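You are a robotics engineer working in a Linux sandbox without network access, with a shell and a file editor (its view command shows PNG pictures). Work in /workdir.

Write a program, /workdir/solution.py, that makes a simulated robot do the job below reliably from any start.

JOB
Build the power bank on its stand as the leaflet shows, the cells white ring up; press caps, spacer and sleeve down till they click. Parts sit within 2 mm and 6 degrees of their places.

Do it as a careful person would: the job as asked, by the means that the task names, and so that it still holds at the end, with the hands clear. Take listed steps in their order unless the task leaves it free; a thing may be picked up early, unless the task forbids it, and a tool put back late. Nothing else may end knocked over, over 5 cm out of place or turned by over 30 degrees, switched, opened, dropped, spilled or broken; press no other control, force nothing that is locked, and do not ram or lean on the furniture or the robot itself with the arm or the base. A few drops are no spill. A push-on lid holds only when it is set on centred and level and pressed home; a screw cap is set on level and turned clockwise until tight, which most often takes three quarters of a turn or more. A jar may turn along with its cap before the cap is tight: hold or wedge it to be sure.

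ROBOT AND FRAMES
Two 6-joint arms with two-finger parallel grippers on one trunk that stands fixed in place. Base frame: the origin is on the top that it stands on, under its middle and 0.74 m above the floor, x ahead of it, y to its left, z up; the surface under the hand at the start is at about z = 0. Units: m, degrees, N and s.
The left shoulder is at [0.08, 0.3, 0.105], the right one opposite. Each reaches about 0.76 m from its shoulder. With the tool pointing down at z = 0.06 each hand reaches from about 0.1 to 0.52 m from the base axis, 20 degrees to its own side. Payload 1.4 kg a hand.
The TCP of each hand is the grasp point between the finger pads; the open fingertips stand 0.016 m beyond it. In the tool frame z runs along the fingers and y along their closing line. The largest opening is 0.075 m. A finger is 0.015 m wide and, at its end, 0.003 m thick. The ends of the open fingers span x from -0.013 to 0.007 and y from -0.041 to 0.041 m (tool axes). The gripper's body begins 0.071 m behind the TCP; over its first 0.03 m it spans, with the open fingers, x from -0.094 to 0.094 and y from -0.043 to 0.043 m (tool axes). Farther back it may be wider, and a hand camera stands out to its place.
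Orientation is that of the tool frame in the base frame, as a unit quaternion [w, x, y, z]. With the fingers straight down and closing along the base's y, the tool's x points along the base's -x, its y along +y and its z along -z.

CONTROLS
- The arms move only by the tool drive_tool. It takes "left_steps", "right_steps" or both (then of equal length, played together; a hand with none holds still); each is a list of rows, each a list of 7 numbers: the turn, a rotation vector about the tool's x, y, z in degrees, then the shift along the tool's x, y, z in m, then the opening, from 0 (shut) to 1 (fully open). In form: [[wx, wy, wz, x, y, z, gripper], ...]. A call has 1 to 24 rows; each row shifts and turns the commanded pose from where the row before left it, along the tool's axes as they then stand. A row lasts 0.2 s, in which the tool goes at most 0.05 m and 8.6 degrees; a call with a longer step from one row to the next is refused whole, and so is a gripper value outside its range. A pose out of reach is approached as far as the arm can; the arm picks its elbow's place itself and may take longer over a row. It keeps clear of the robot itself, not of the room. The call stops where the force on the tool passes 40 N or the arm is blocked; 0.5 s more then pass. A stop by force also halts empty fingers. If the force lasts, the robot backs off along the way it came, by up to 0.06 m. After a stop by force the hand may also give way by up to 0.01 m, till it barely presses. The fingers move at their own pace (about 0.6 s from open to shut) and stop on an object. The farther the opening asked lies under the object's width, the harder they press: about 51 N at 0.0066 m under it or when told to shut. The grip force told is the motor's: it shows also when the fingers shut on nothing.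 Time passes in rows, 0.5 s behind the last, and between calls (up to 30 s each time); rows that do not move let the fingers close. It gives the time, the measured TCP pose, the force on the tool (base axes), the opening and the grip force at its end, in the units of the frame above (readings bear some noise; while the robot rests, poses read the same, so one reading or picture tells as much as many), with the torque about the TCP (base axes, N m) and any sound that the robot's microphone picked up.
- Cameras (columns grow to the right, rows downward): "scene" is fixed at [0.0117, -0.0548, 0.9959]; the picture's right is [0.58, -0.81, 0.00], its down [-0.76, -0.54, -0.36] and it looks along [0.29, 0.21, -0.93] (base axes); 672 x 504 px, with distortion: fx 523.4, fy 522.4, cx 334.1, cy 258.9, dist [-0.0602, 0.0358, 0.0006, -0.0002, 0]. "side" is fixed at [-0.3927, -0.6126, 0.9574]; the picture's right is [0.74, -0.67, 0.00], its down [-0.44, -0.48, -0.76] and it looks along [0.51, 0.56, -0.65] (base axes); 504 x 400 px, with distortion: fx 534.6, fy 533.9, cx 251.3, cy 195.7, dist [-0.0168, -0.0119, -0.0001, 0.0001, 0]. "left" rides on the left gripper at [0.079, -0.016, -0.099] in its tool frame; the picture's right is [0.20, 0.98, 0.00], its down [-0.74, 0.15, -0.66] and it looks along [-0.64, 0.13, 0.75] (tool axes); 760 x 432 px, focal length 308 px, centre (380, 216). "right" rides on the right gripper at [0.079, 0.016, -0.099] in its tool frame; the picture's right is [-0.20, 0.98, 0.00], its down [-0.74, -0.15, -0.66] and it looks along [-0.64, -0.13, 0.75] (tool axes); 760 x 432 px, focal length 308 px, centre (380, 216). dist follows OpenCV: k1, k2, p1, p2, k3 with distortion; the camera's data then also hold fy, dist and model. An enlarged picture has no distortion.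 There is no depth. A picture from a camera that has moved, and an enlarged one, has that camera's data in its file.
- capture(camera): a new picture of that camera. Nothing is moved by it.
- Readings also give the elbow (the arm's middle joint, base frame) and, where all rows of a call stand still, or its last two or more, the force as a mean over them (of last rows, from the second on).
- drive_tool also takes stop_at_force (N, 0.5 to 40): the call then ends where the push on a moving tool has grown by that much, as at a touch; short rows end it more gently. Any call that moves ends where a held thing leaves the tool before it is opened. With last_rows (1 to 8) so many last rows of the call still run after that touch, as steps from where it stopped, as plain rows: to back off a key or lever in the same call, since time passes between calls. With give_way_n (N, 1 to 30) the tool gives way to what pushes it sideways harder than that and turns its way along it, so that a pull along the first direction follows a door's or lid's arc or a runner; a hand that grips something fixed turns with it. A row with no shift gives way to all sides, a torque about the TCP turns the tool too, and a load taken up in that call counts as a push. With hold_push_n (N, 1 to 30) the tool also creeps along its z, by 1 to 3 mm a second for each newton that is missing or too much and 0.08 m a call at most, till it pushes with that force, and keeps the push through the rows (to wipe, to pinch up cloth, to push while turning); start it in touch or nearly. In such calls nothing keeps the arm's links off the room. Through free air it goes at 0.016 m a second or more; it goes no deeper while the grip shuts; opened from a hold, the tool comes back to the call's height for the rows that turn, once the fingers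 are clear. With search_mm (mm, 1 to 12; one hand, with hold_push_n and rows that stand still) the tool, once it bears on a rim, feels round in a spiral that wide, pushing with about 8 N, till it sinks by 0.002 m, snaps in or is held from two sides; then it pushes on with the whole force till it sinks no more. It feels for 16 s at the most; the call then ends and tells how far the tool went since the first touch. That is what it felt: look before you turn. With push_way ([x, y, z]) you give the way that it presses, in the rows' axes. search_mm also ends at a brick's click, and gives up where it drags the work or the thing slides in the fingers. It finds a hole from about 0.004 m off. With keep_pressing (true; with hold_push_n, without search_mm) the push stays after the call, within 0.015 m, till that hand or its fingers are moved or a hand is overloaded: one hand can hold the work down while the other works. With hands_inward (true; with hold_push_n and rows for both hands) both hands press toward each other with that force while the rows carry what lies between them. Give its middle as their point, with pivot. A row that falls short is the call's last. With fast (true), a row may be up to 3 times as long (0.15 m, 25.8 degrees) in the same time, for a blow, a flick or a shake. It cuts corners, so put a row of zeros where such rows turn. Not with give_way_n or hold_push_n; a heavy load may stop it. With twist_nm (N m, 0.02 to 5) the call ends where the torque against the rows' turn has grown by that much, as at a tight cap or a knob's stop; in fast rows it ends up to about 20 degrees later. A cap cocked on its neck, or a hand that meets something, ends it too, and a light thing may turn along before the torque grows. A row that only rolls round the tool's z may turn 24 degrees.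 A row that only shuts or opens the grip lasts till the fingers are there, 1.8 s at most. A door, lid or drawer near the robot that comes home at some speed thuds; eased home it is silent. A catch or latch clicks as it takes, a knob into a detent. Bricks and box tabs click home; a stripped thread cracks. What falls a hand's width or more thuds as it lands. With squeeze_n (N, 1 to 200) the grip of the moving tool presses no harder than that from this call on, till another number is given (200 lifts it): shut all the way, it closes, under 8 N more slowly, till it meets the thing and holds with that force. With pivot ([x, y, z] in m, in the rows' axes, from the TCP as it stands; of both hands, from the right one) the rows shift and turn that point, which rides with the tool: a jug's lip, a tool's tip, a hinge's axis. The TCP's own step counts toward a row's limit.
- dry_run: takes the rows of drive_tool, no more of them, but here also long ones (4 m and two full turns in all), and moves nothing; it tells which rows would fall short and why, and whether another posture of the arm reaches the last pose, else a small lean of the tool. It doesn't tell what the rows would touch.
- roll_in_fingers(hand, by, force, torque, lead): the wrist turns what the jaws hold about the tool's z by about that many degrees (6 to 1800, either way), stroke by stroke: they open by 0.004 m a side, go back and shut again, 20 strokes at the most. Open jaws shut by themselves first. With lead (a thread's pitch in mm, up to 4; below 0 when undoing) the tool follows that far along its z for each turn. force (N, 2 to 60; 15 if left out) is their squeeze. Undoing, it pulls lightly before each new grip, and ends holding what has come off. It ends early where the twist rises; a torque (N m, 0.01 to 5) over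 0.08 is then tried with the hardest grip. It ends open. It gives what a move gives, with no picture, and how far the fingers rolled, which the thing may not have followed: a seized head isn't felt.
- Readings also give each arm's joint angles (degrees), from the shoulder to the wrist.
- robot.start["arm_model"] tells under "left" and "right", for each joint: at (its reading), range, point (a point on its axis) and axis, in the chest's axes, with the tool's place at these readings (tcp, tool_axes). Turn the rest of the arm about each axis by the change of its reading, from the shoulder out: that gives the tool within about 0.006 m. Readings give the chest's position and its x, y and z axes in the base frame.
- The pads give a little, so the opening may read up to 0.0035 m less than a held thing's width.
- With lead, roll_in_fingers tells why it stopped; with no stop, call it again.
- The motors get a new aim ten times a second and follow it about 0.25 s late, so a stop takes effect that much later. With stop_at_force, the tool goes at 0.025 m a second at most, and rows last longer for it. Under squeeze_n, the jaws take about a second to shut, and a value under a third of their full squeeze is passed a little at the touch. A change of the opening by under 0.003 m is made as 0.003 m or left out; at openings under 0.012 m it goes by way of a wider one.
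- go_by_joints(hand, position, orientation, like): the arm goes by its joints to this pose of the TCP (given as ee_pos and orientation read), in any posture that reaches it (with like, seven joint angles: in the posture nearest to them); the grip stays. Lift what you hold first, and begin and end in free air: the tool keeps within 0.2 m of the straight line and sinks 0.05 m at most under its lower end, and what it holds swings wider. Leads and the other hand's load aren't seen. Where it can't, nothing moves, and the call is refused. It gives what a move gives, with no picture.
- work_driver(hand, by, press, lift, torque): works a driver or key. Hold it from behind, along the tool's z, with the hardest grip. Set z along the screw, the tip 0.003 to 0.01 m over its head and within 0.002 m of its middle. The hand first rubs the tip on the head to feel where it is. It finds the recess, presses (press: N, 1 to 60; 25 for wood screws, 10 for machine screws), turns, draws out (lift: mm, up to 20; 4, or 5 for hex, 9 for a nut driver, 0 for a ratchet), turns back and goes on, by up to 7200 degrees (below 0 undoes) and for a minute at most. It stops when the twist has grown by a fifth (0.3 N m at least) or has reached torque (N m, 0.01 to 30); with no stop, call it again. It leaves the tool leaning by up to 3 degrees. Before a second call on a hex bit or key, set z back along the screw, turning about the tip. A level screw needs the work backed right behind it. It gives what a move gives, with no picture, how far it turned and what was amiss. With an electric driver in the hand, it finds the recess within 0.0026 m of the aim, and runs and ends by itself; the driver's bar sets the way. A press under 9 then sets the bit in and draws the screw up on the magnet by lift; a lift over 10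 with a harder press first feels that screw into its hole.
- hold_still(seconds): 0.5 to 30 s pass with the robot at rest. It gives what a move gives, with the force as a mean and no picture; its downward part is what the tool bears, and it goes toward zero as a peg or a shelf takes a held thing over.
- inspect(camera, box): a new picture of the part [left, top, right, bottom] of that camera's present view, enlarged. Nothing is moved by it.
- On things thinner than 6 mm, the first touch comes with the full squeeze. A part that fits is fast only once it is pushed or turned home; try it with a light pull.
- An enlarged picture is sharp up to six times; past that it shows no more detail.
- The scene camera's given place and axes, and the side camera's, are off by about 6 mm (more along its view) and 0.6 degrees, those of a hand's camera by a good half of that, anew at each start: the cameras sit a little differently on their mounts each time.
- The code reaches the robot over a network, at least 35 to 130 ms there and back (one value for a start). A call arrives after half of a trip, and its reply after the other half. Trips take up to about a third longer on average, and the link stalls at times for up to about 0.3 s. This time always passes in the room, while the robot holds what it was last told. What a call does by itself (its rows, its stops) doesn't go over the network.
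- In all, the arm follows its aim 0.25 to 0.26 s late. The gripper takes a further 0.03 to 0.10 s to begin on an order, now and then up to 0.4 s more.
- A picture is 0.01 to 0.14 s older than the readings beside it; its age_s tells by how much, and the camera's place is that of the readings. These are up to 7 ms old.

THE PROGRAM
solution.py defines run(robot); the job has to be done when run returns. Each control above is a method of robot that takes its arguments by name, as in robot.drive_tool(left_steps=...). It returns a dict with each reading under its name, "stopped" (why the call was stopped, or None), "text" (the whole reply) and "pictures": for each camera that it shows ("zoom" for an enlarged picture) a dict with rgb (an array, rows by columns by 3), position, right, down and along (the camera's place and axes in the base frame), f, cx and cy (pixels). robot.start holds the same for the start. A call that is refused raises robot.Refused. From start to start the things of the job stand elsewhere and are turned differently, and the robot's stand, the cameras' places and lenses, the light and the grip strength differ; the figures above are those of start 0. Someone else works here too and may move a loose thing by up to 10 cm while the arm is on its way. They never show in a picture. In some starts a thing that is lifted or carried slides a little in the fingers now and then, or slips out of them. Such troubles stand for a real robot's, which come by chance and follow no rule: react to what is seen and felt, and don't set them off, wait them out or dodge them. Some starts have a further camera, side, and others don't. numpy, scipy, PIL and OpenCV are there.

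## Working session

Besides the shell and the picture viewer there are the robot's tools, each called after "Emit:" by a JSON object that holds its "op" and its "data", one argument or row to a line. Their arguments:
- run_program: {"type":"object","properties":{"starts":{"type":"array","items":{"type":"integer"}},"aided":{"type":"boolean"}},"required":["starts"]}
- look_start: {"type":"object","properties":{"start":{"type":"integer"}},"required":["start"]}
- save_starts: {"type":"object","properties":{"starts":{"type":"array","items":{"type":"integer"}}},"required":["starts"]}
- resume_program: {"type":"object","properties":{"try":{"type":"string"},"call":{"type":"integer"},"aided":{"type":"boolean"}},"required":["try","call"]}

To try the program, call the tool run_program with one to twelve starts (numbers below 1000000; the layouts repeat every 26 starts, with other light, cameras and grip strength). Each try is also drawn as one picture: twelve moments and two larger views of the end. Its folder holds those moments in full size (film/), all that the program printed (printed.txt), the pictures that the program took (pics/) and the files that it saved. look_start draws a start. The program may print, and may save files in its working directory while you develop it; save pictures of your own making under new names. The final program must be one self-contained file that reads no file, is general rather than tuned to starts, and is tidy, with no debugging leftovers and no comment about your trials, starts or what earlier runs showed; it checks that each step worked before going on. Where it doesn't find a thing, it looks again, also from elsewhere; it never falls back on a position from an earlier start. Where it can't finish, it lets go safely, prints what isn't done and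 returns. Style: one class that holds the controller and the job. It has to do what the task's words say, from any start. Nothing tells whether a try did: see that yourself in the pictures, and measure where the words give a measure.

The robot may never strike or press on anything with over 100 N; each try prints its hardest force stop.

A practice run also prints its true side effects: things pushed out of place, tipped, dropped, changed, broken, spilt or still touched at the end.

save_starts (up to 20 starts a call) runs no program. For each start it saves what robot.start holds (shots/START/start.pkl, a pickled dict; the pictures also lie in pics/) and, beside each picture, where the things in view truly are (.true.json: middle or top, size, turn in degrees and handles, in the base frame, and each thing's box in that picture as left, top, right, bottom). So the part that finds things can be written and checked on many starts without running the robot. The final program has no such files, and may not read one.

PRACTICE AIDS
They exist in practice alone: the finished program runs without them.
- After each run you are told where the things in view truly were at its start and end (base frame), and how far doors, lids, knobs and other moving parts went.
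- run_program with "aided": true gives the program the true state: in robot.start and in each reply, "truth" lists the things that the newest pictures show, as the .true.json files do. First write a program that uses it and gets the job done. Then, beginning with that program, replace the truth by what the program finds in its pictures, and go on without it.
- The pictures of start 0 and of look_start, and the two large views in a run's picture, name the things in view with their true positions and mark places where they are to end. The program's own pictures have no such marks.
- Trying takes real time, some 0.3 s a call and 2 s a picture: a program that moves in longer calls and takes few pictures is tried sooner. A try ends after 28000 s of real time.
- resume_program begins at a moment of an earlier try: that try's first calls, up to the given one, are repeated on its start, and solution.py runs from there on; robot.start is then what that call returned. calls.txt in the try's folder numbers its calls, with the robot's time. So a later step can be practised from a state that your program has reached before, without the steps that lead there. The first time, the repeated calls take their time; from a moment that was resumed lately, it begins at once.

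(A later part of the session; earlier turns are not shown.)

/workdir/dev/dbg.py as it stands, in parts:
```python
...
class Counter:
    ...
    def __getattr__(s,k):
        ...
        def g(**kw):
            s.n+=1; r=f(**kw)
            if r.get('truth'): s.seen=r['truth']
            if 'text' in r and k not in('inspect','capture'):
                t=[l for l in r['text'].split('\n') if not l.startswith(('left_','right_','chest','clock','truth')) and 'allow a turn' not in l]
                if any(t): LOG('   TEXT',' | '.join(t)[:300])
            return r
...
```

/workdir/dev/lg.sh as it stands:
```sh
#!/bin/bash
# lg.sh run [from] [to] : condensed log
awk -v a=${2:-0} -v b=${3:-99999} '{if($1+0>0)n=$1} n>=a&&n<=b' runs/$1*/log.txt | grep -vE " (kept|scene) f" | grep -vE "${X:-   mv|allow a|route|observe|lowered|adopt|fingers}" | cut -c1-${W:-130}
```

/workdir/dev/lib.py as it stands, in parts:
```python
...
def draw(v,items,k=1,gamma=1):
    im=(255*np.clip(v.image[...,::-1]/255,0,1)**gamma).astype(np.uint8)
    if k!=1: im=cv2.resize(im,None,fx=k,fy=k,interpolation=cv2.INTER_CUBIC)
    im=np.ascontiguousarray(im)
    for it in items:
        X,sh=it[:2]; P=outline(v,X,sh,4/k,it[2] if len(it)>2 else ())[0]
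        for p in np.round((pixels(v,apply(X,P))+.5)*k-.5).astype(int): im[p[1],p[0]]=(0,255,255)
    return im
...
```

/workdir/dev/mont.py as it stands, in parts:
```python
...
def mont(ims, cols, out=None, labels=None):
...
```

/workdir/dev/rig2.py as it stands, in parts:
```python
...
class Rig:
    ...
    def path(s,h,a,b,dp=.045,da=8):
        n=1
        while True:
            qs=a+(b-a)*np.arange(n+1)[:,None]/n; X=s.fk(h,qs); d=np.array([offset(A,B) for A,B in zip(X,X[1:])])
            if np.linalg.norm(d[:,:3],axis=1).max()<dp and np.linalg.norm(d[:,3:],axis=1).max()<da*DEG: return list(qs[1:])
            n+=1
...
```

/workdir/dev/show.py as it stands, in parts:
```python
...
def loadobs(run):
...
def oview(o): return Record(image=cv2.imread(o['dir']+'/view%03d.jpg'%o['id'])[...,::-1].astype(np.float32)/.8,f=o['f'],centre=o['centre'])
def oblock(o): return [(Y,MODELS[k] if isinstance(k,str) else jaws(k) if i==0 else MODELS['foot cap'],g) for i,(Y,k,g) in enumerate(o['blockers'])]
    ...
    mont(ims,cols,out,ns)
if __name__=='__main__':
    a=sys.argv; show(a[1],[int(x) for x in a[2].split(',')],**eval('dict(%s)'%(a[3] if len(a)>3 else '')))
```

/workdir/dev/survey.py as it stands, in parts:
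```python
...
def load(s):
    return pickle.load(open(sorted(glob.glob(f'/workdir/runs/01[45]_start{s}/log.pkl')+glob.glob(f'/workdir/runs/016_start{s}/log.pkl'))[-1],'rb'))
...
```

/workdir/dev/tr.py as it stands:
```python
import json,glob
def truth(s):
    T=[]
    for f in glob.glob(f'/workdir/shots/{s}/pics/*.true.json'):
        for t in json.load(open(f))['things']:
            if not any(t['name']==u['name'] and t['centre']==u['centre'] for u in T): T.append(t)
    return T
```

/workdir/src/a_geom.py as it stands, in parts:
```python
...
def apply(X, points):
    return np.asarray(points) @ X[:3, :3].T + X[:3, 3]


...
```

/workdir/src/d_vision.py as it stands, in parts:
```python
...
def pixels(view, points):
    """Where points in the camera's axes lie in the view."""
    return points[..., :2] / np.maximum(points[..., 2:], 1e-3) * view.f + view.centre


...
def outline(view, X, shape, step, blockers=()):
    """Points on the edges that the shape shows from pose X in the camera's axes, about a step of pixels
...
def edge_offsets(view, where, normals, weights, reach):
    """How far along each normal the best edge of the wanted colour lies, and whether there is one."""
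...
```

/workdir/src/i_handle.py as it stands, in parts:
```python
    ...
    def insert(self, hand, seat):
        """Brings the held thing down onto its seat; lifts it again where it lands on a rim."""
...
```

View /workdir/v/a.png

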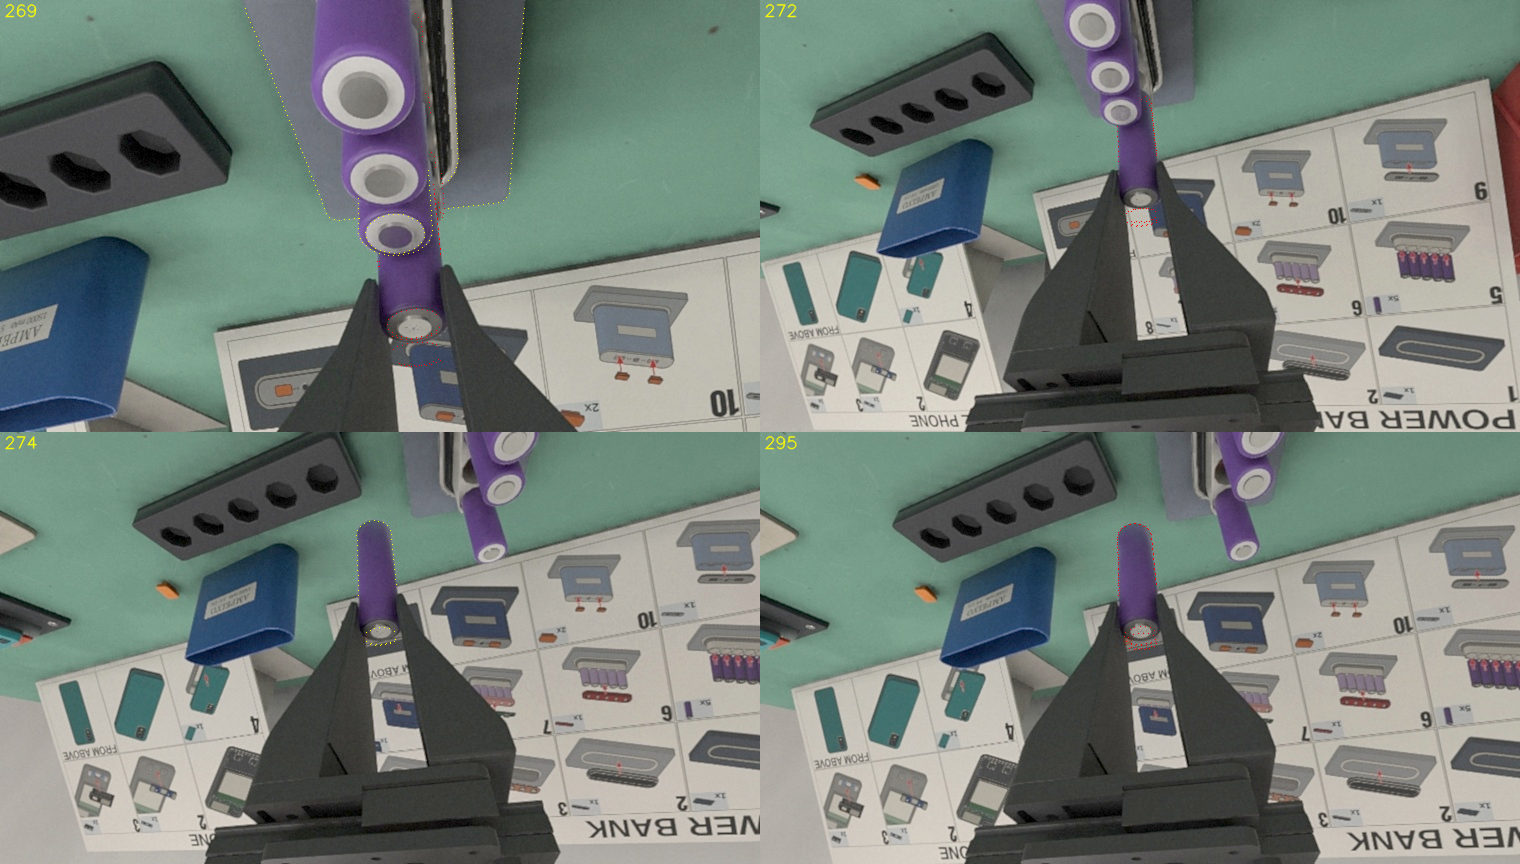

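```bash
cd /workdir; python3 - <<'E'
import sys; sys.path.insert(0,'dev')
from tr import truth
for t in truth(3):
    if 'cell' in t['name']: print(t)
E
ls shots/3 shots/3/pics; ls runs/014_start29
```

```text
{'name': 'purple round cell', 'centre': [0.209, -0.342, 0.033], 'size': [0.018, 0.018, 0.065], 'yaw': 149.0, 'tilt': 0, 'foot_top_z': [0.0, 0.065], 'box': [330, 298, 343, 328]}
{'name': 'purple round cell', 'centre': [0.22, -0.251, 0.033], 'size': [0.018, 0.018, 0.065], 'yaw': -8.0, 'tilt': 0, 'foot_top_z': [0.0, 0.065], 'box': [306, 270, 317, 299]}
{'name': 'purple round cell', 'centre': [0.238, -0.086, 0.033], 'size': [0.018, 0.018, 0.065], 'yaw': 64.0, 'tilt': 0, 'foot_top_z': [0.0, 0.065], 'box': [268, 227, 276, 254]}
{'name': 'purple round cell', 'centre': [0.517, -0.208, 0.033], 'size': [0.018, 0.018, 0.065], 'yaw': 88.0, 'tilt': 0, 'foot_top_z': [0.0, 0.065], 'box': [392, 213, 404, 239]}
{'name': 'purple round cell', 'centre': [0.46, -0.06, 0.033], 'size': [0.018, 0.018, 0.065], 'yaw': 162.0, 'tilt': 0, 'foot_top_z': [0.0, 0.065], 'box': [334, 201, 342, 217]}
{'name': 'red cell bridge', 'centre': [0.254, 0.128, 0.008], 'size': [0.11, 0.026, 0.015], 'yaw': 10.0, 'tilt': 0, 'foot_top_z': [0.0, 0.015], 'box': [212, 194, 246, 216]}
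{'name': 'white cell spacer', 'centre': [0.114, 0.006, 0.011], 'size': [0.106, 0.022, 0.022], 'yaw': 109.0, 'tilt': 0, 'foot_top_z': [0.0, 0.022], 'box': [187, 233, 224, 259]}
shots/3:
pics
start.pkl

shots/3/pics:
000_left.json
000_left.png
000_left.true.json
000_right.json
000_right.png
000_right.true.json
000_scene.json
000_scene.png
000_scene.true.json
000_side.json
000_side.png
000_side.true.json
calls.txt
film
film.png
log.pkl
pics
printed.txt
solution.py
```

```bash
cd /workdir; cat dev/survey.py; cat dev/mont.py; python3 - <<'E'
import sys; sys.path.insert(0,'dev')
from lib import *
import json
rows=[]
for s in range(26):
    T=json.load(open(f'shots/{s}/pics/000_scene.true.json'))['things']
    im=cv2.imread(f'shots/{s}/pics/000_scene.png')
    c=[]
    for t in T:
        if 'round cell' in t['name']:
            l,tp,r,b=t['box']; c.append(cv2.resize(cv2.getRectSubPix(im,(24,36),((l+r)/2,(tp+b)/2)),None,fx=3,fy=3,interpolation=cv2.INTER_CUBIC))
    while len(c)<5: c.append(np.zeros((108,72,3),np.uint8))
    rows.append(np.hstack(c[:5]))
mont(rows,4,'v/a.png',list(range(26)))
E
```

```text
import pickle,glob,numpy as np,cv2
def load(s):
    return pickle.load(open(sorted(glob.glob(f'/workdir/runs/01[45]_start{s}/log.pkl')+glob.glob(f'/workdir/runs/016_start{s}/log.pkl'))[-1],'rb'))
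def mosaic(L,tag):
    T=[l[3] for l in L if l[0]=='pic' and l[1]=='scene' and l[2]==tag]
    M=np.hstack([np.vstack([T[3*i+j]['rgb'] for j in range(3)]) for i in range(3)])
    return dict(T[0],rgb=M)
def sceneview(s,tag):
    import lib
    L=load(s); T=[l[3] for l in L if l[0]=='pic' and l[1]=='scene' and l[2]==tag]
    # emulate the whole picture from the tiles
    f=T[4]['f']/3; W=dict(T[0],rgb=np.zeros((504,672,3),np.uint8),f=f,cx=334.,cy=259.)
    for t in T:
        k=f/t['f']; im=cv2.GaussianBlur(t['rgb'],(0,0),1); cv2.warpAffine(im,np.c_[np.eye(2)*k,np.array([333.5,258.5])-k*(np.array([t['cx'],t['cy']])-.5)],(672,504),W['rgb'],borderMode=cv2.BORDER_TRANSPARENT)
    v=lib.mosaic(W,T,3); v.pose=lib.camera_pose(T[0]); return v
import cv2, numpy as np, sys
def mont(ims, cols, out=None, labels=None):
    h=max(i.shape[0] for i in ims); w=max(i.shape[1] for i in ims)
    rows=(len(ims)+cols-1)//cols
    M=np.zeros((rows*h,cols*w,3),np.uint8)
    for k,i in enumerate(ims):
        if i.ndim==2: i=cv2.cvtColor(i,cv2.COLOR_GRAY2BGR)
        y,x=(k//cols)*h,(k%cols)*w
        M[y:y+i.shape[0],x:x+i.shape[1]]=i
        if labels is not None: cv2.putText(M,str(labels[k]),(x+4,y+16),0,0.55,(0,255,255),1,cv2.LINE_AA)
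    if out: cv2.imwrite(out,M)
    return MTraceback (most recent call last):
  File "<stdin>", line 11, in <module>
KeyError: 'box'
```

View /workdir/v/a.png

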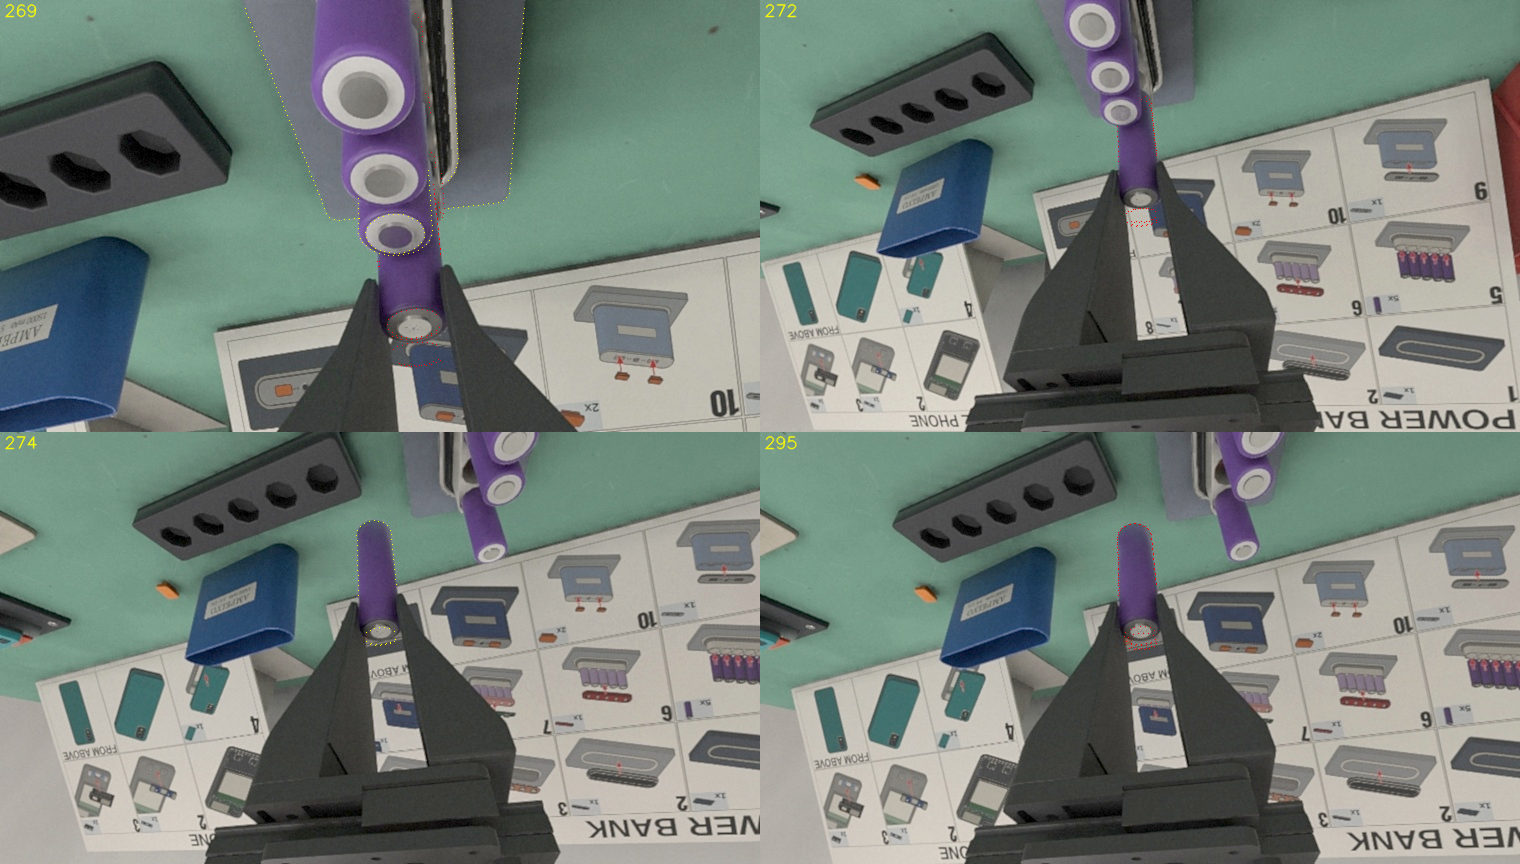

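```bash
cd /workdir; grep -E "observe cell" runs/033_start3/log.txt | awk '$1>190 && $1<212' | cut -c1-60 | head -8; python3 dev/show.py 033_start3 216,218,224,226 "cols=2,gamma=.8,lines=False"
```

```text
191 observe cell right f483 OK m1.00 s0.64 [0.1 -0.2 0.3 0.2
191 observe cell right f483 OK m1.00 s0.54 [0.1 -0.0 -0.0 0.
191 observe cell right f483 OK m1.00 s0.76 [0.3 -0.2 -0.8 -0
194 observe cell right f307 OK m0.89 s1.00 [-0.4 -2.4 -2.3 -
196 observe cell right f867 OK m0.86 s1.00 [-1.0 -0.6 -1.2 -
203 observe cell right f307 OK m0.81 s0.76 [0.5 -0.4 -3.7 0.
203 observe cell right f307 OK m1.00 s0.64 [-0.5 0.5 0.3 0.2
203 observe cell right f307 NO m1.00 s0.14 [-0.3 -0.1 0.3 0.
```

View /workdir/v/a.png

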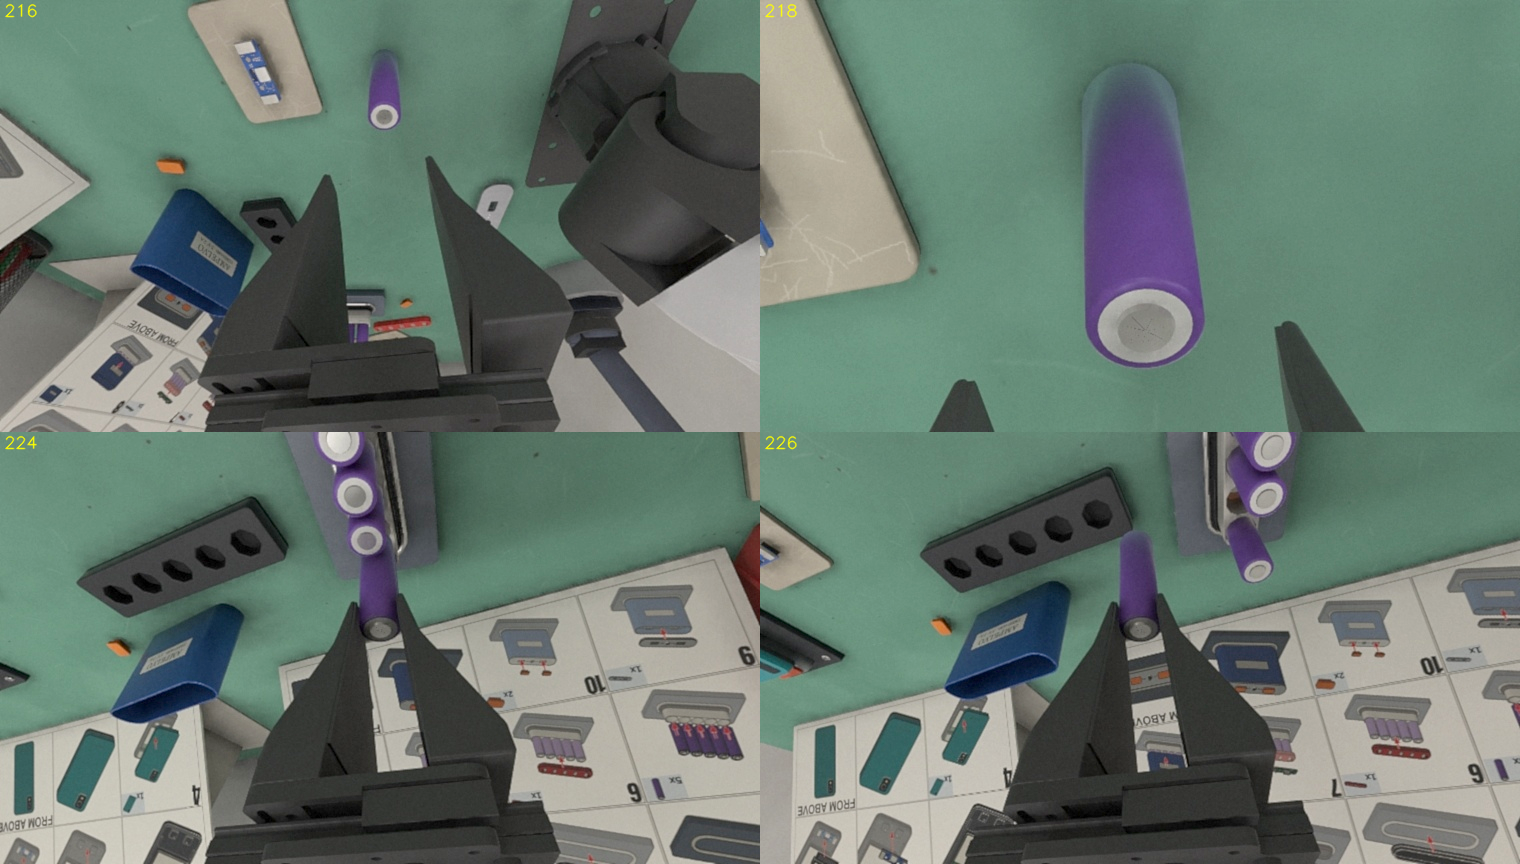

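```bash
cd /workdir; python3 - <<'E'
import sys; sys.path.insert(0,'dev')
from show import *
ims=[];L=[]
for run in ('033_start3','033_start7','033_start10','033_start21'):
    O=[o for o in loadobs(run) if o['kind']=='cell' and o['held']]
    m=[o['fit'].match if o['fit'] else 0 for o in O]
    print(run,len(O),np.round(m,2)[:45])
    seen=set()
    for o in [o for o in O if o['f']>400][:40:5][:6]:
        v=oview(o); X=o['fit'].pose if o['fit'] else o['Z']
        im=draw(v,[],1,.5); c=pixels(v,apply(X,EZ*.045)); k=560/v.f*1.4
        ims.append(cv2.resize(cv2.getRectSubPix(im,(int(240/k),int(300/k)),tuple(c)),(240,300),interpolation=cv2.INTER_CUBIC)); L.append('%s %d %.2f'%(run[9:],o['n'],o['fit'].match))
mont(ims,6,'v/a.png',L)
E
```

```text
033_start3 100 [0.98 0.93 0.94 0.95 0.97 0.95 0.98 0.97 1.   0.91 0.92 0.92 0.93 0.81 0.75 0.76 0.72 0.75 0.61 0.45 0.75 0.81 0.31 0.46 0.51 0.72 0.25 0.4  0.26 0.29 0.35 0.27 0.34 0.44 0.81 0.31 0.4  0.43 0.37
 0.4  0.57 0.42 0.57 0.38 0.57]
033_start7 39 [0.9  0.95 0.9  0.94 1.   0.77 0.77 0.95 0.87 0.9  0.91 0.89 0.81 0.8  0.78 0.85 0.76 0.22 1.   0.74 0.72 0.72 0.31 0.66 0.4  0.71 0.47 0.77 0.96 0.71 0.57 1.   0.61 0.18 0.63 0.28 0.66 0.2  0.78]
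033_start10 30 [1.   0.98 1.   0.99 1.   0.94 0.93 0.82 0.88 0.86 0.87 0.91 0.8  0.86 0.78 0.82 0.82 0.8  0.84 0.77 0.86 0.82 0.83 0.82 0.86 0.83 0.84 0.83 0.85 0.87]
033_start21 34 [0.93 1.   1.   1.   0.86 0.92 0.9  0.84 0.66 0.31 0.95 0.89 0.86 0.86 0.62 0.29 0.98 0.84 0.83 0.83 0.84 0.75 0.75 0.9  0.76 0.76 0.75 0.76 0.75 0.76 0.74 0.73 0.76 0.81]
```

View /workdir/v/a.png

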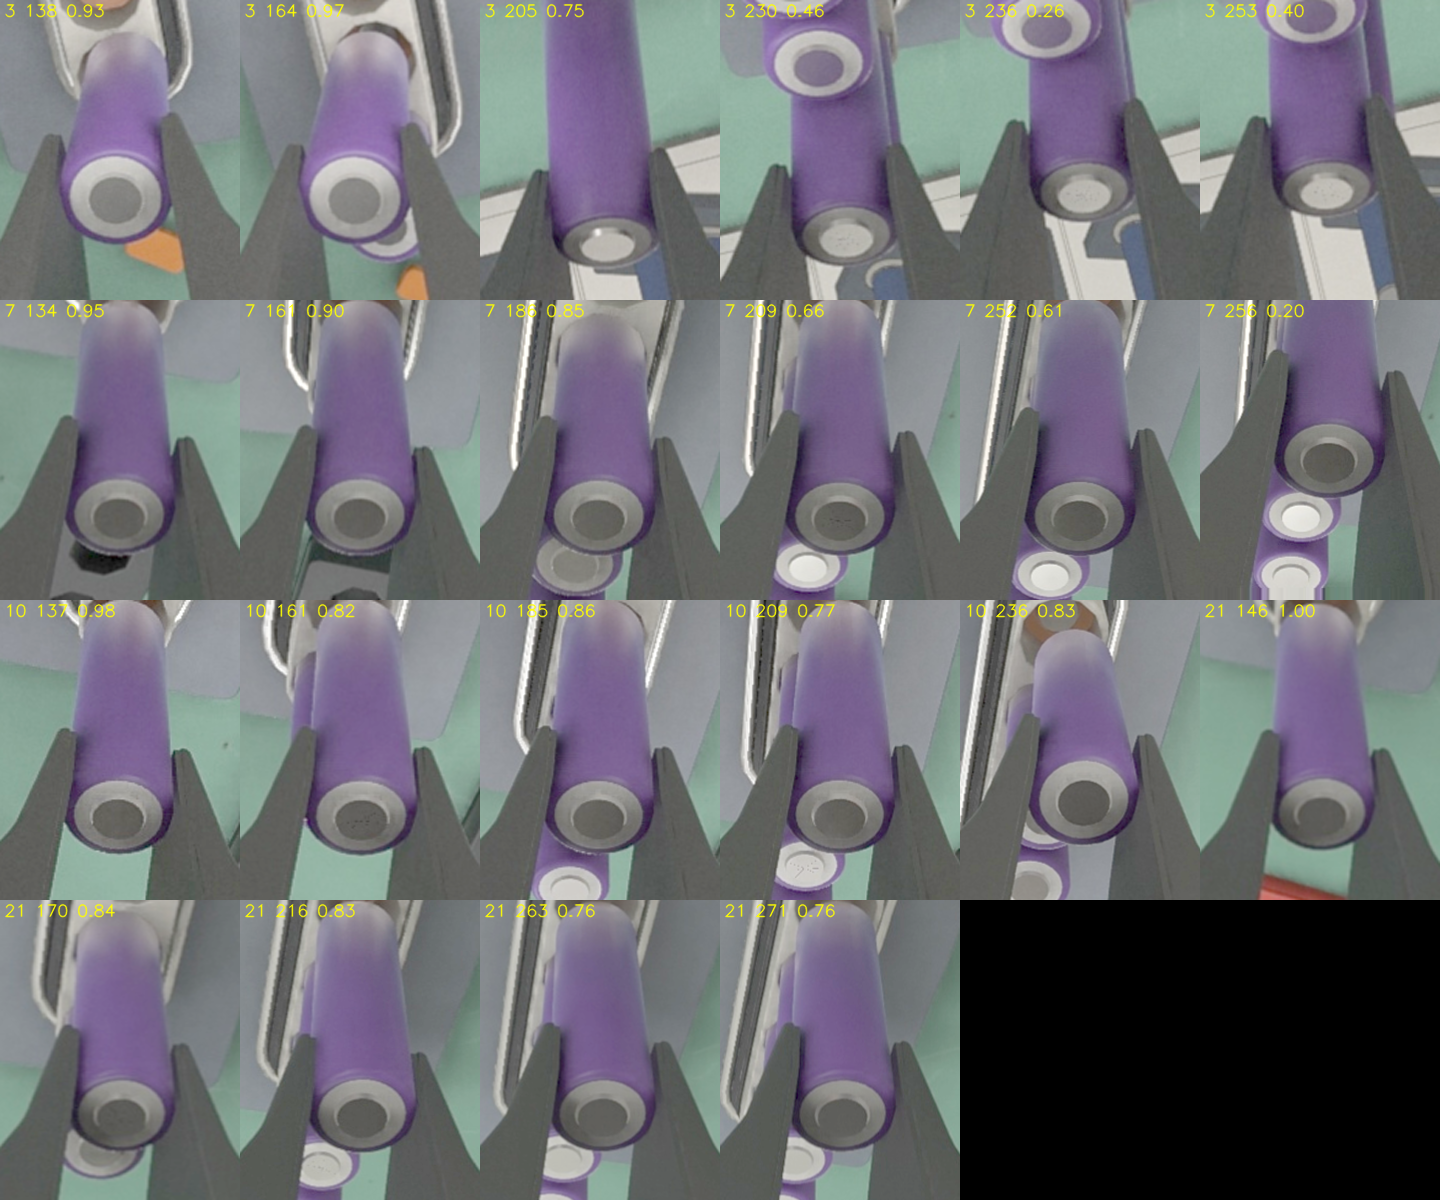

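```bash
cd /workdir; cat > dev/edges.py <<'E'
from show import *
def edgeplot(o,X=None,size=(300,420),gamma=.5,shape=None):
    v=oview(o); sh=shape or MODELS[o['kind']]; X=X if X is not None else o['fit'].pose if o['fit'] else o['Z']
    w=pixels(v,apply(X,sh.corners)); c=(w.min(0)+w.max(0))/2; k=min(np.array(size)/(np.ptp(w,axis=0)*1.25))
    M=np.c_[np.eye(2)*k,np.array(size)/2-k*c]
    im=np.ascontiguousarray(cv2.warpAffine(draw(v,[],1,gamma),M,size,flags=cv2.INTER_CUBIC))
    P,N,W,_=outline(v,X,sh,5/k,oblock(o)); wh=pixels(v,apply(X,P)); off,good=edge_offsets(v,wh,N,W,3)
    close=max(1.2,.3*MM*v.f/X[2,3])
    for p,g in zip(wh@M[:,:2].T+M[:,2],good&(abs(off)<close)): cv2.circle(im,(int(round(p[0])),int(round(p[1]))),1,(0,255,255) if g else (0,0,255),-1)
    return im
if __name__=='__main__':
    a=sys.argv; O=loadobs(a[1]); ims=[];L=[]
    for n in a[3].split(','):
        n,_,i=n.partition('.'); o=[o for o in O if o['n']==int(n) and o['kind']==a[2]][int(i or 0)]
        ims.append(edgeplot(o,**eval('dict(%s)'%(a[5] if len(a)>5 else '')))); L.append('%s %.2f'%(n,o['fit'].match if o['fit'] else 0))
    mont(ims,int(a[4]),'/workdir/v/a.png',L)
E
python3 dev/edges.py 033_start3 cell 203,205,224,226,226.1 5
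```

```text
(no output)
```

View /workdir/v/a.png

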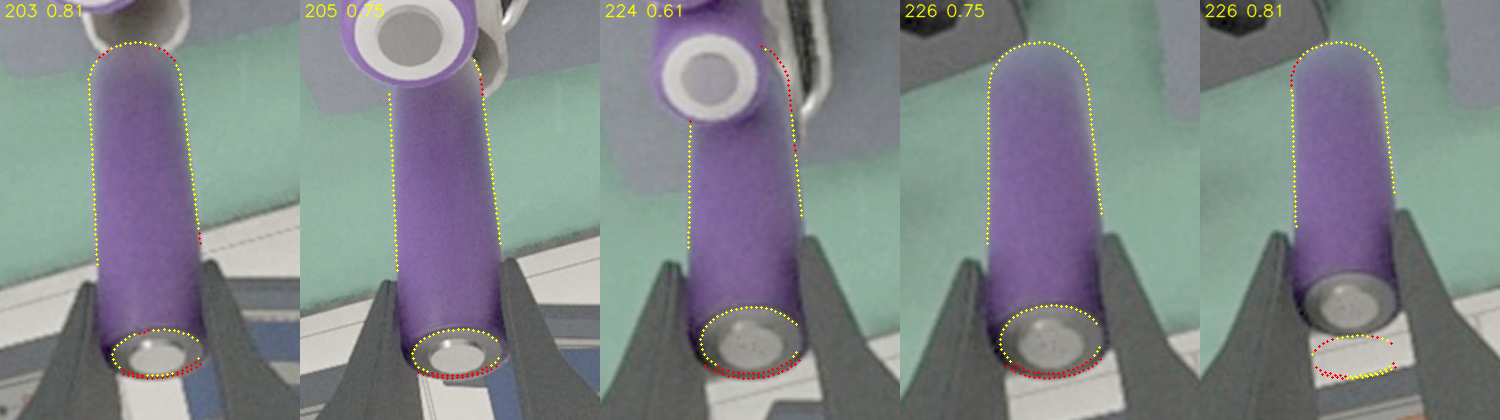

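```bash
cd /workdir; dev/lg.sh 033_start10 | grep -E "PLAN|TROUBLE|fitted|TEXT" | cut -c1-100 | tail -22;  n=$(grep "PLAN top cap" runs/033_start10/log.txt | head -1 | cut -d' ' -f1); X="allow a|route|observe (stand|sleeve)" dev/lg.sh 033_start10 $n 400 | cut -c1-130 | head -70
```

```text
368 PLAN top cap [266 121 103] left lean 10 z 20 cost 0.4 seat 0/-1
   TEXT stops so far: 1, the hardest at 40 N
   TEXT stops so far: 1, the hardest at 40 N
   TEXT stops so far: 1, the hardest at 40 N
   TEXT stops so far: 1, the hardest at 40 N
   TEXT stops so far: 1, the hardest at 40 N
   TEXT stops so far: 1, the hardest at 40 N
   TEXT stops so far: 1, the hardest at 40 N
   TEXT stops so far: 1, the hardest at 40 N
   TEXT stops so far: 1, the hardest at 40 N
   TEXT stops so far: 1, the hardest at 40 N
   TEXT stops so far: 1, the hardest at 40 N | stopped in row 1 (left hand): the held thing left the
381 TROUBLE the left arm was stopped: stopped in row 1 (left hand): the held thing left the tool; th
   TEXT stops so far: 1, the hardest at 40 N
   TEXT stops so far: 1, the hardest at 40 N
   TEXT stops so far: 1, the hardest at 40 N
396 TROUBLE no top cap is at hand
408 TROUBLE no top cap is at hand
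420 TROUBLE no top cap is at hand
432 TROUBLE no top cap is at hand
444 TROUBLE no top cap is at hand
456 TROUBLE no top cap is at hand
331 observe bridge right f576 NO None
331 observe board right f576 NO None
331 misfit sleeve [-2.6 -1.8 2.1 -0.7 1.0 0.0] F []
331 checked sleeve False
331 fitted sleeve False 1
   TRUE sleeve [0.0 0.0 62.0] [0.019, 0.105] yaw -1.0 tilt 0
SNAP sleeve1 331
331 PLAN top cap [229 -121 0] left lean 10 z 20 cost 1.5 seat 0/-1
333    mv r 32 t586 d [-123.3 -46.2 54.5 7.1 -8.1 29.2] miss [0.00 -0.72 -0.74 0.26 -0.10 -0.10] F [0.0 -1.7 0.9]
335    mv l 33 t594 d [-100.1 51.1 -44.0 -10.2 -6.6 57.0] miss [-0.18 -0.37 -0.15 -0.83 -0.11 -0.22] F [-1.8 3.6 -1.1]
336 observe top cap left f307 OK m0.95 s1.00 [5.4 0.3 2.4 0.3 -0.4 -0.3]
337    mv l 5 t596 d [-0.3 0.7 5.3 -5.2 0.0 -0.0] miss [-0.11 -0.67 0.89 -0.24 0.18 0.02] F [0.3 0.2 0.4]
338 observe top cap left f576 OK m1.00 s1.00 [-1.8 -0.2 1.1 0.0 -0.4 0.0]
339    mv l 7 t598 d [0.4 0.5 2.8 -3.4 -0.4 0.2] miss [-0.08 -0.49 0.62 -0.14 0.13 0.00] F [-0.2 0.9 1.4]
339 lowered [0.79 -1.64 -1.27 -0.02 0.13 0.06]
340    mv l 13 t601 d [0.0 0.1 0.0 0.0 0.0 0.0] miss [-0.10 -0.45 0.20 0.10 0.10 0.00] F [-0.4 -0.2 0.5]
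340 lowered [0.69 -2.66 -2.79 -0.07 0.20 0.16]
341    mv l 4 t602 d [0.2 0.6 -2.2 1.6 -0.2 -0.0] miss [-0.06 -0.27 0.63 -0.21 0.12 0.00] F [-2.0 4.1 -0.1]
342    mv l 6 t604 d [0.1 0.5 0.8 -1.4 -0.1 -0.0] miss [-0.16 -0.22 0.30 0.04 0.12 0.00] F [-0.8 0.7 0.9]
342 lowered [-0.02 -1.55 -0.38 0.05 0.17 0.14]
343 width top cap 28.90
344    mv l 6 t609 d [-0.0 -0.6 -4.7 5.3 0.0 -0.0] miss [0.00 0.39 -0.11 0.32 0.10 0.00] F [-0.1 -0.1 -1.1]
345    mv l 18 t613 d [27.1 -43.5 36.2 5.3 1.4 -11.5] miss [0.21 -0.02 -0.44 0.25 0.39 0.36] F [0.9 -2.0 1.8]
346 observe top cap left f307 OK m0.96 s0.85 [-2.2 0.0 0.0 -0.2 -0.3 -0.5]
347    mv l 15 t617 d [-0.7 -1.4 5.4 -5.3 0.2 -1.3] miss [-0.02 0.56 -0.06 0.24 -0.04 -0.01] F [-1.2 -0.2 0.3]
348 observe top cap left f441 OK m0.97 s0.85 [0.0 -0.0 -0.1 -0.0 0.0 -0.1]
348 align top cap [-0.48 -0.80 -0.00 -0.26 0.20 -0.24] 1.11
349    mv l 13 t621 d [0.0 0.0 0.0 -0.2 0.1 -0.2] miss [0.00 0.00 -0.10 0.02 -0.23 -0.07] F [0.7 0.3 -0.4]
350 observe top cap left f441 OK m0.98 s0.85 [-0.0 0.0 0.0 -0.0 0.0 -0.0]
350 align top cap [0.15 -0.75 -0.00 -0.29 0.06 -0.05] 0.81
351    mv l 13 t624 d [0.0 0.0 0.0 0.0 0.2 0.2] miss [0.00 0.00 0.00 0.00 -0.07 -0.10] F [-0.4 0.4 0.1]
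352 observe top cap left f441 OK m0.99 s0.85 [-0.0 -0.0 0.1 -0.0 0.1 -0.0]
352 align top cap [-0.16 -0.40 -0.00 -0.20 0.18 -0.21] 0.59
353    mv l 8 t627 d [0.0 2.1 0.0 0.0 0.0 0.0] miss [-0.10 -0.16 -0.10 0.10 0.00 0.00] F [-2.0 1.4 2.1]
353 misfit top cap [0.2 -0.7 2.4 -0.5 0.5 -0.3] F [2.1]
354 misfit top cap [-0.2 -0.8 2.0 -0.7 0.6 -0.2] F [4.4]
355 observe top cap left f441 OK m0.98 s0.85 [0.1 0.0 -0.1 0.0 -0.1 -0.0]
355 misfit top cap [-0.0 -0.2 2.6 -0.5 0.5 -0.2] F [4.4]
357    mv l 6 t630 d [0.0 0.2 -6.3 6.1 -0.0 -0.0] miss [-0.10 0.03 0.07 -0.11 0.00 0.00] F [-0.9 1.8 -1.3]
358 observe top cap left f489 OK m0.99 s1.00 [1.1 0.3 -0.8 -0.3 -0.2 -0.5]
358 misfit top cap [1.0 0.5 0.3 -0.3 -0.2 -0.4] F []
358 checked top cap True
360    mv l 4 t634 d [-0.3 -1.5 2.8 -3.5 -0.3 0.6] miss [-0.01 -0.29 -0.21 0.31 -0.03 0.06] F [1.9 -1.7 0.9]
361 observe top cap left f494 OK m0.98 s0.82 [-0.1 0.2 0.6 0.1 -0.2 0.1]
362    mv l 5 t636 d [-0.1 0.1 2.6 -2.6 -0.1 -0.0] miss [0.10 0.23 -0.01 0.13 -0.01 0.02] F [0.1 0.5 0.9]
362 lowered [0.80 -0.05 0.73 0.24 0.25 -0.12]
363    mv l 5 t638 d [-0.1 -0.2 1.4 -1.5 0.0 -0.0] miss [-0.00 -0.38 -0.59 0.53 0.08 -0.08] F [1.5 -0.8 2.0]
364 press 6.00 6.20 127.05
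365 press 12.00 10.10 126.65
366 press 18.00 13.20 126.70
367 press 24.00 16.60 126.29
   TEXT heard: snap | stops so far: 1, the hardest at 40 N | stopped in row 2 (left hand): the force on the tool passed its limit 
368 TROUBLE the left arm was stopped: stopped in row 2 (left hand): the force on the tool passed its limit at 40 N (the readings a
368 PLAN top cap [266 121 103] left lean 10 z 20 cost 0.4 seat 0/-1
   TEXT stops so far: 1, the hardest at 40 N
369    mv l 3 t644 d [0.9 3.4 -11.0 11.7 -0.3 0.9] miss [-0.61 0.83 0.03 -1.28 0.41 -0.65] F [-0.7 0.6 -1.1]
370 observe top cap left f307 OK m0.98 s1.00 [0.9 1.5 -0.7 -0.1 -0.2 0.2]
   TEXT stops so far: 1, the hardest at 40 N
371    mv l 4 t646 d [0.8 -1.0 5.0 -3.7 -0.5 0.6] miss [-0.71 0.05 0.20 -0.34 0.50 -0.20] F [1.2 -1.2 -0.1]
372 observe top cap left f559 OK m0.91 s1.00 [-1.6 -1.2 -0.6 -0.2 0.1 0.0]
   TEXT stops so far: 1, the hardest at 40 N
373    mv l 6 t648 d [0.8 -0.3 3.8 -3.1 -0.6 0.2] miss [-0.48 -0.11 0.42 -0.48 0.55 -0.25] F [1.5 -2.2 0.7]
373 lowered [0.12 -1.01 1.64 -0.33 0.37 0.24]
   TEXT stops so far: 1, the hardest at 40 N
374    mv l 13 t651 d [0.0 -0.4 0.0 0.0 0.0 0.0] miss [-0.30 0.77 0.00 0.00 0.20 -0.10] F [-1.3 0.7 0.3]
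374 lowered [-0.29 -1.64 3.47 -0.15 0.79 0.40]
   TEXT stops so far: 1, the hardest at 40 N
375    mv l 13 t654 d [0.0 -0.8 0.0 0.0 0.0 0.0] miss [-0.30 -0.04 0.00 0.00 0.00 0.00] F [0.2 0.7 -0.6]
375 lowered [-1.75 -2.87 0.18 -0.62 0.20 0.80]
   TEXT stops so far: 1, the hardest at 40 N
```

```bash
cd /workdir; sed -i "s/if not l.startswith(('left_','right_','chest','clock','truth'))/if not l.startswith(('left_','right_','chest','clock','truth','stops so far'))/" dev/dbg.py; X="allow a|route|stops so far: 1, the hardest at 40 N$" dev/lg.sh 033_start10 312 331 | cut -c1-130; echo; X="allow a|route|stops so far: 1, the hardest at 40 N$" dev/lg.sh 033_start21 | grep -E "PLAN|TROUBLE|fitted|TEXT" | cut -c1-100
```

```text
312    mv r 13 t553 d [0.0 0.0 0.0 -0.4 0.3 0.0] miss [-0.10 0.10 0.00 0.17 0.14 0.00] F [2.2 1.4 0.9]
313 observe sleeve right f362 OK m0.95 s0.75 [-0.0 0.0 0.0 0.0 0.0 0.0]
313 observe bridge right f362 NO None
313 observe stand right f362 OK m1.00 s0.15 [-1.3 -0.4 -0.1 -0.1 0.3 -0.2]
313 observe board right f362 NO None
313 align sleeve [-0.28 0.56 -0.00 0.41 -0.55 -0.03] 0.64
314    mv r 8 t556 d [0.0 1.6 0.0 0.0 0.0 0.0] miss [0.10 -0.40 0.00 -0.20 -0.10 0.00] F [0.4 -0.4 1.3]
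314 misfit sleeve [0.7 0.4 68.2 0.4 -0.3 0.0] F [1.3]
315 misfit sleeve [0.8 -0.1 67.9 0.3 -0.3 -0.0] F [0.4]
316 misfit sleeve [0.4 0.0 60.1 0.9 0.6 -0.0] F [-0.8]
317 observe sleeve right f364 OK m0.93 s0.74 [0.0 0.0 -0.0 0.0 -0.0 -0.0]
317 observe bridge right f364 NO None
317 observe stand right f364 OK m0.79 s0.23 [-0.0 0.1 0.4 -0.2 0.1 -0.0]
317 observe board right f364 NO None
317 misfit sleeve [0.5 -0.1 59.8 0.9 0.5 -0.0] F [-0.8]
318    mv r 24 t563 d [0.2 -3.2 20.1 -17.8 -0.5 0.1] miss [-0.03 -0.35 -0.68 0.69 0.03 0.13] F [1.9 2.0 2.6]
319 press 6.00 3.70 67.51
320 press 12.00 6.90 67.70
321 press 18.00 8.60 66.68
322 press 24.00 9.90 65.70
323 press 30.00 11.30 65.30
324 press 36.00 11.90 64.57
325 press 42.00 13.70 64.80
326 press 48.00 14.80 63.53
   TEXT heard: snap
327 press 54.00 17.30 63.01
330    mv r 12 t577 d [0.0 3.0 -22.8 19.9 0.0 0.0] miss [-0.10 -0.15 0.32 -0.16 0.10 -0.10] F [-2.7 -4.0 -1.5]
331 observe bridge right f576 NO None
331 observe stand right f576 OK m0.99 s0.13 [0.4 -0.6 0.4 -0.3 0.0 0.0]
331 observe board right f576 NO None
331 observe sleeve right f576 OK m0.63 s0.70 [-3.7 -1.8 1.9 -0.7 1.1 -0.1]
331 misfit sleeve [-2.6 -1.8 2.1 -0.7 1.0 0.0] F []
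331 checked sleeve False
331 fitted sleeve False 1
   TRUE sleeve [0.0 0.0 62.0] [0.019, 0.105] yaw -1.0 tilt 0
SNAP sleeve1 331
331 PLAN top cap [229 -121 0] left lean 10 z 20 cost 1.5 seat 0/-1

36 PLAN foot cap [248 474 13] left lean -10 z 19 cost 0.4 seat 0/-1
   TEXT heard: snap
76 fitted foot cap True 1
76 PLAN plate [304 461 13] left lean -10 z 16 cost 0.4 seat 0/-1
95 fitted plate True 0
95 PLAN spacer [149 90 -0] left lean -10 z 26 cost 0.4 seat 0/-1
108 TROUBLE the spacer sits badly in the fingers
114 TROUBLE the spacer sits badly in the fingers
   TEXT heard: snap
135 fitted spacer True 1
135 PLAN cell [368 296 0] left lean 0 z 66 cost 0.0 seat -42/-1
154 fitted cell True 0
154 PLAN cell [45 71 0] left lean 0 z 66 cost 0.0 seat -21/-1
174 fitted cell True 0
174 PLAN cell [418 177 0] left lean 0 z 66 cost 0.2 seat 0/-1
   TEXT stops so far: 1, the hardest at 40 N | stopped in row 17 (left hand): the force on the tool 
182 TROUBLE the left arm was stopped: stopped in row 17 (left hand): the force on the tool passed it
198 fitted cell True 0
198 PLAN cell [85 -78 0] left lean 0 z 66 cost 1.7 seat 21/-1
222 fitted cell True 0
222 PLAN cell [478 -12 0] right lean 20 z 65 cost 18.4 spot [140 -20 0]
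243 PLAN cell [139 -20 -0] left lean 0 z 66 cost 6.9 seat 42/-1
277 fitted cell True 0
277 PLAN bridge [427 286 0] left lean 0 z 20 cost 0.1 seat 0/-1
296 fitted bridge True 0
296 PLAN board [413 440 13] left lean 0 z 15 cost 0.2 seat 0/-1
322 fitted board True 0
322 PLAN sleeve [417 16 -0] left lean 10 z 76 cost 4.7 seat 0/-1
356 fitted sleeve True 1
356 PLAN top cap [435 159 -0] left lean 0 z 20 cost 0.6 seat 0/-1
390 fitted top cap True 1
390 PLAN dust cap [175 134 0] left lean 0 z 21 cost 0.3 seat -26/-1
404 TROUBLE the dust cap sits badly in the fingers
410 TROUBLE the dust cap sits badly in the fingers
416 TROUBLE the dust cap sits badly in the fingers
422 TROUBLE the dust cap sits badly in the fingers
428 TROUBLE the dust cap sits badly in the fingers
434 TROUBLE the dust cap sits badly in the fingers
440 TROUBLE the dust cap sits badly in the fingers
446 TROUBLE the dust cap sits badly in the fingers
```

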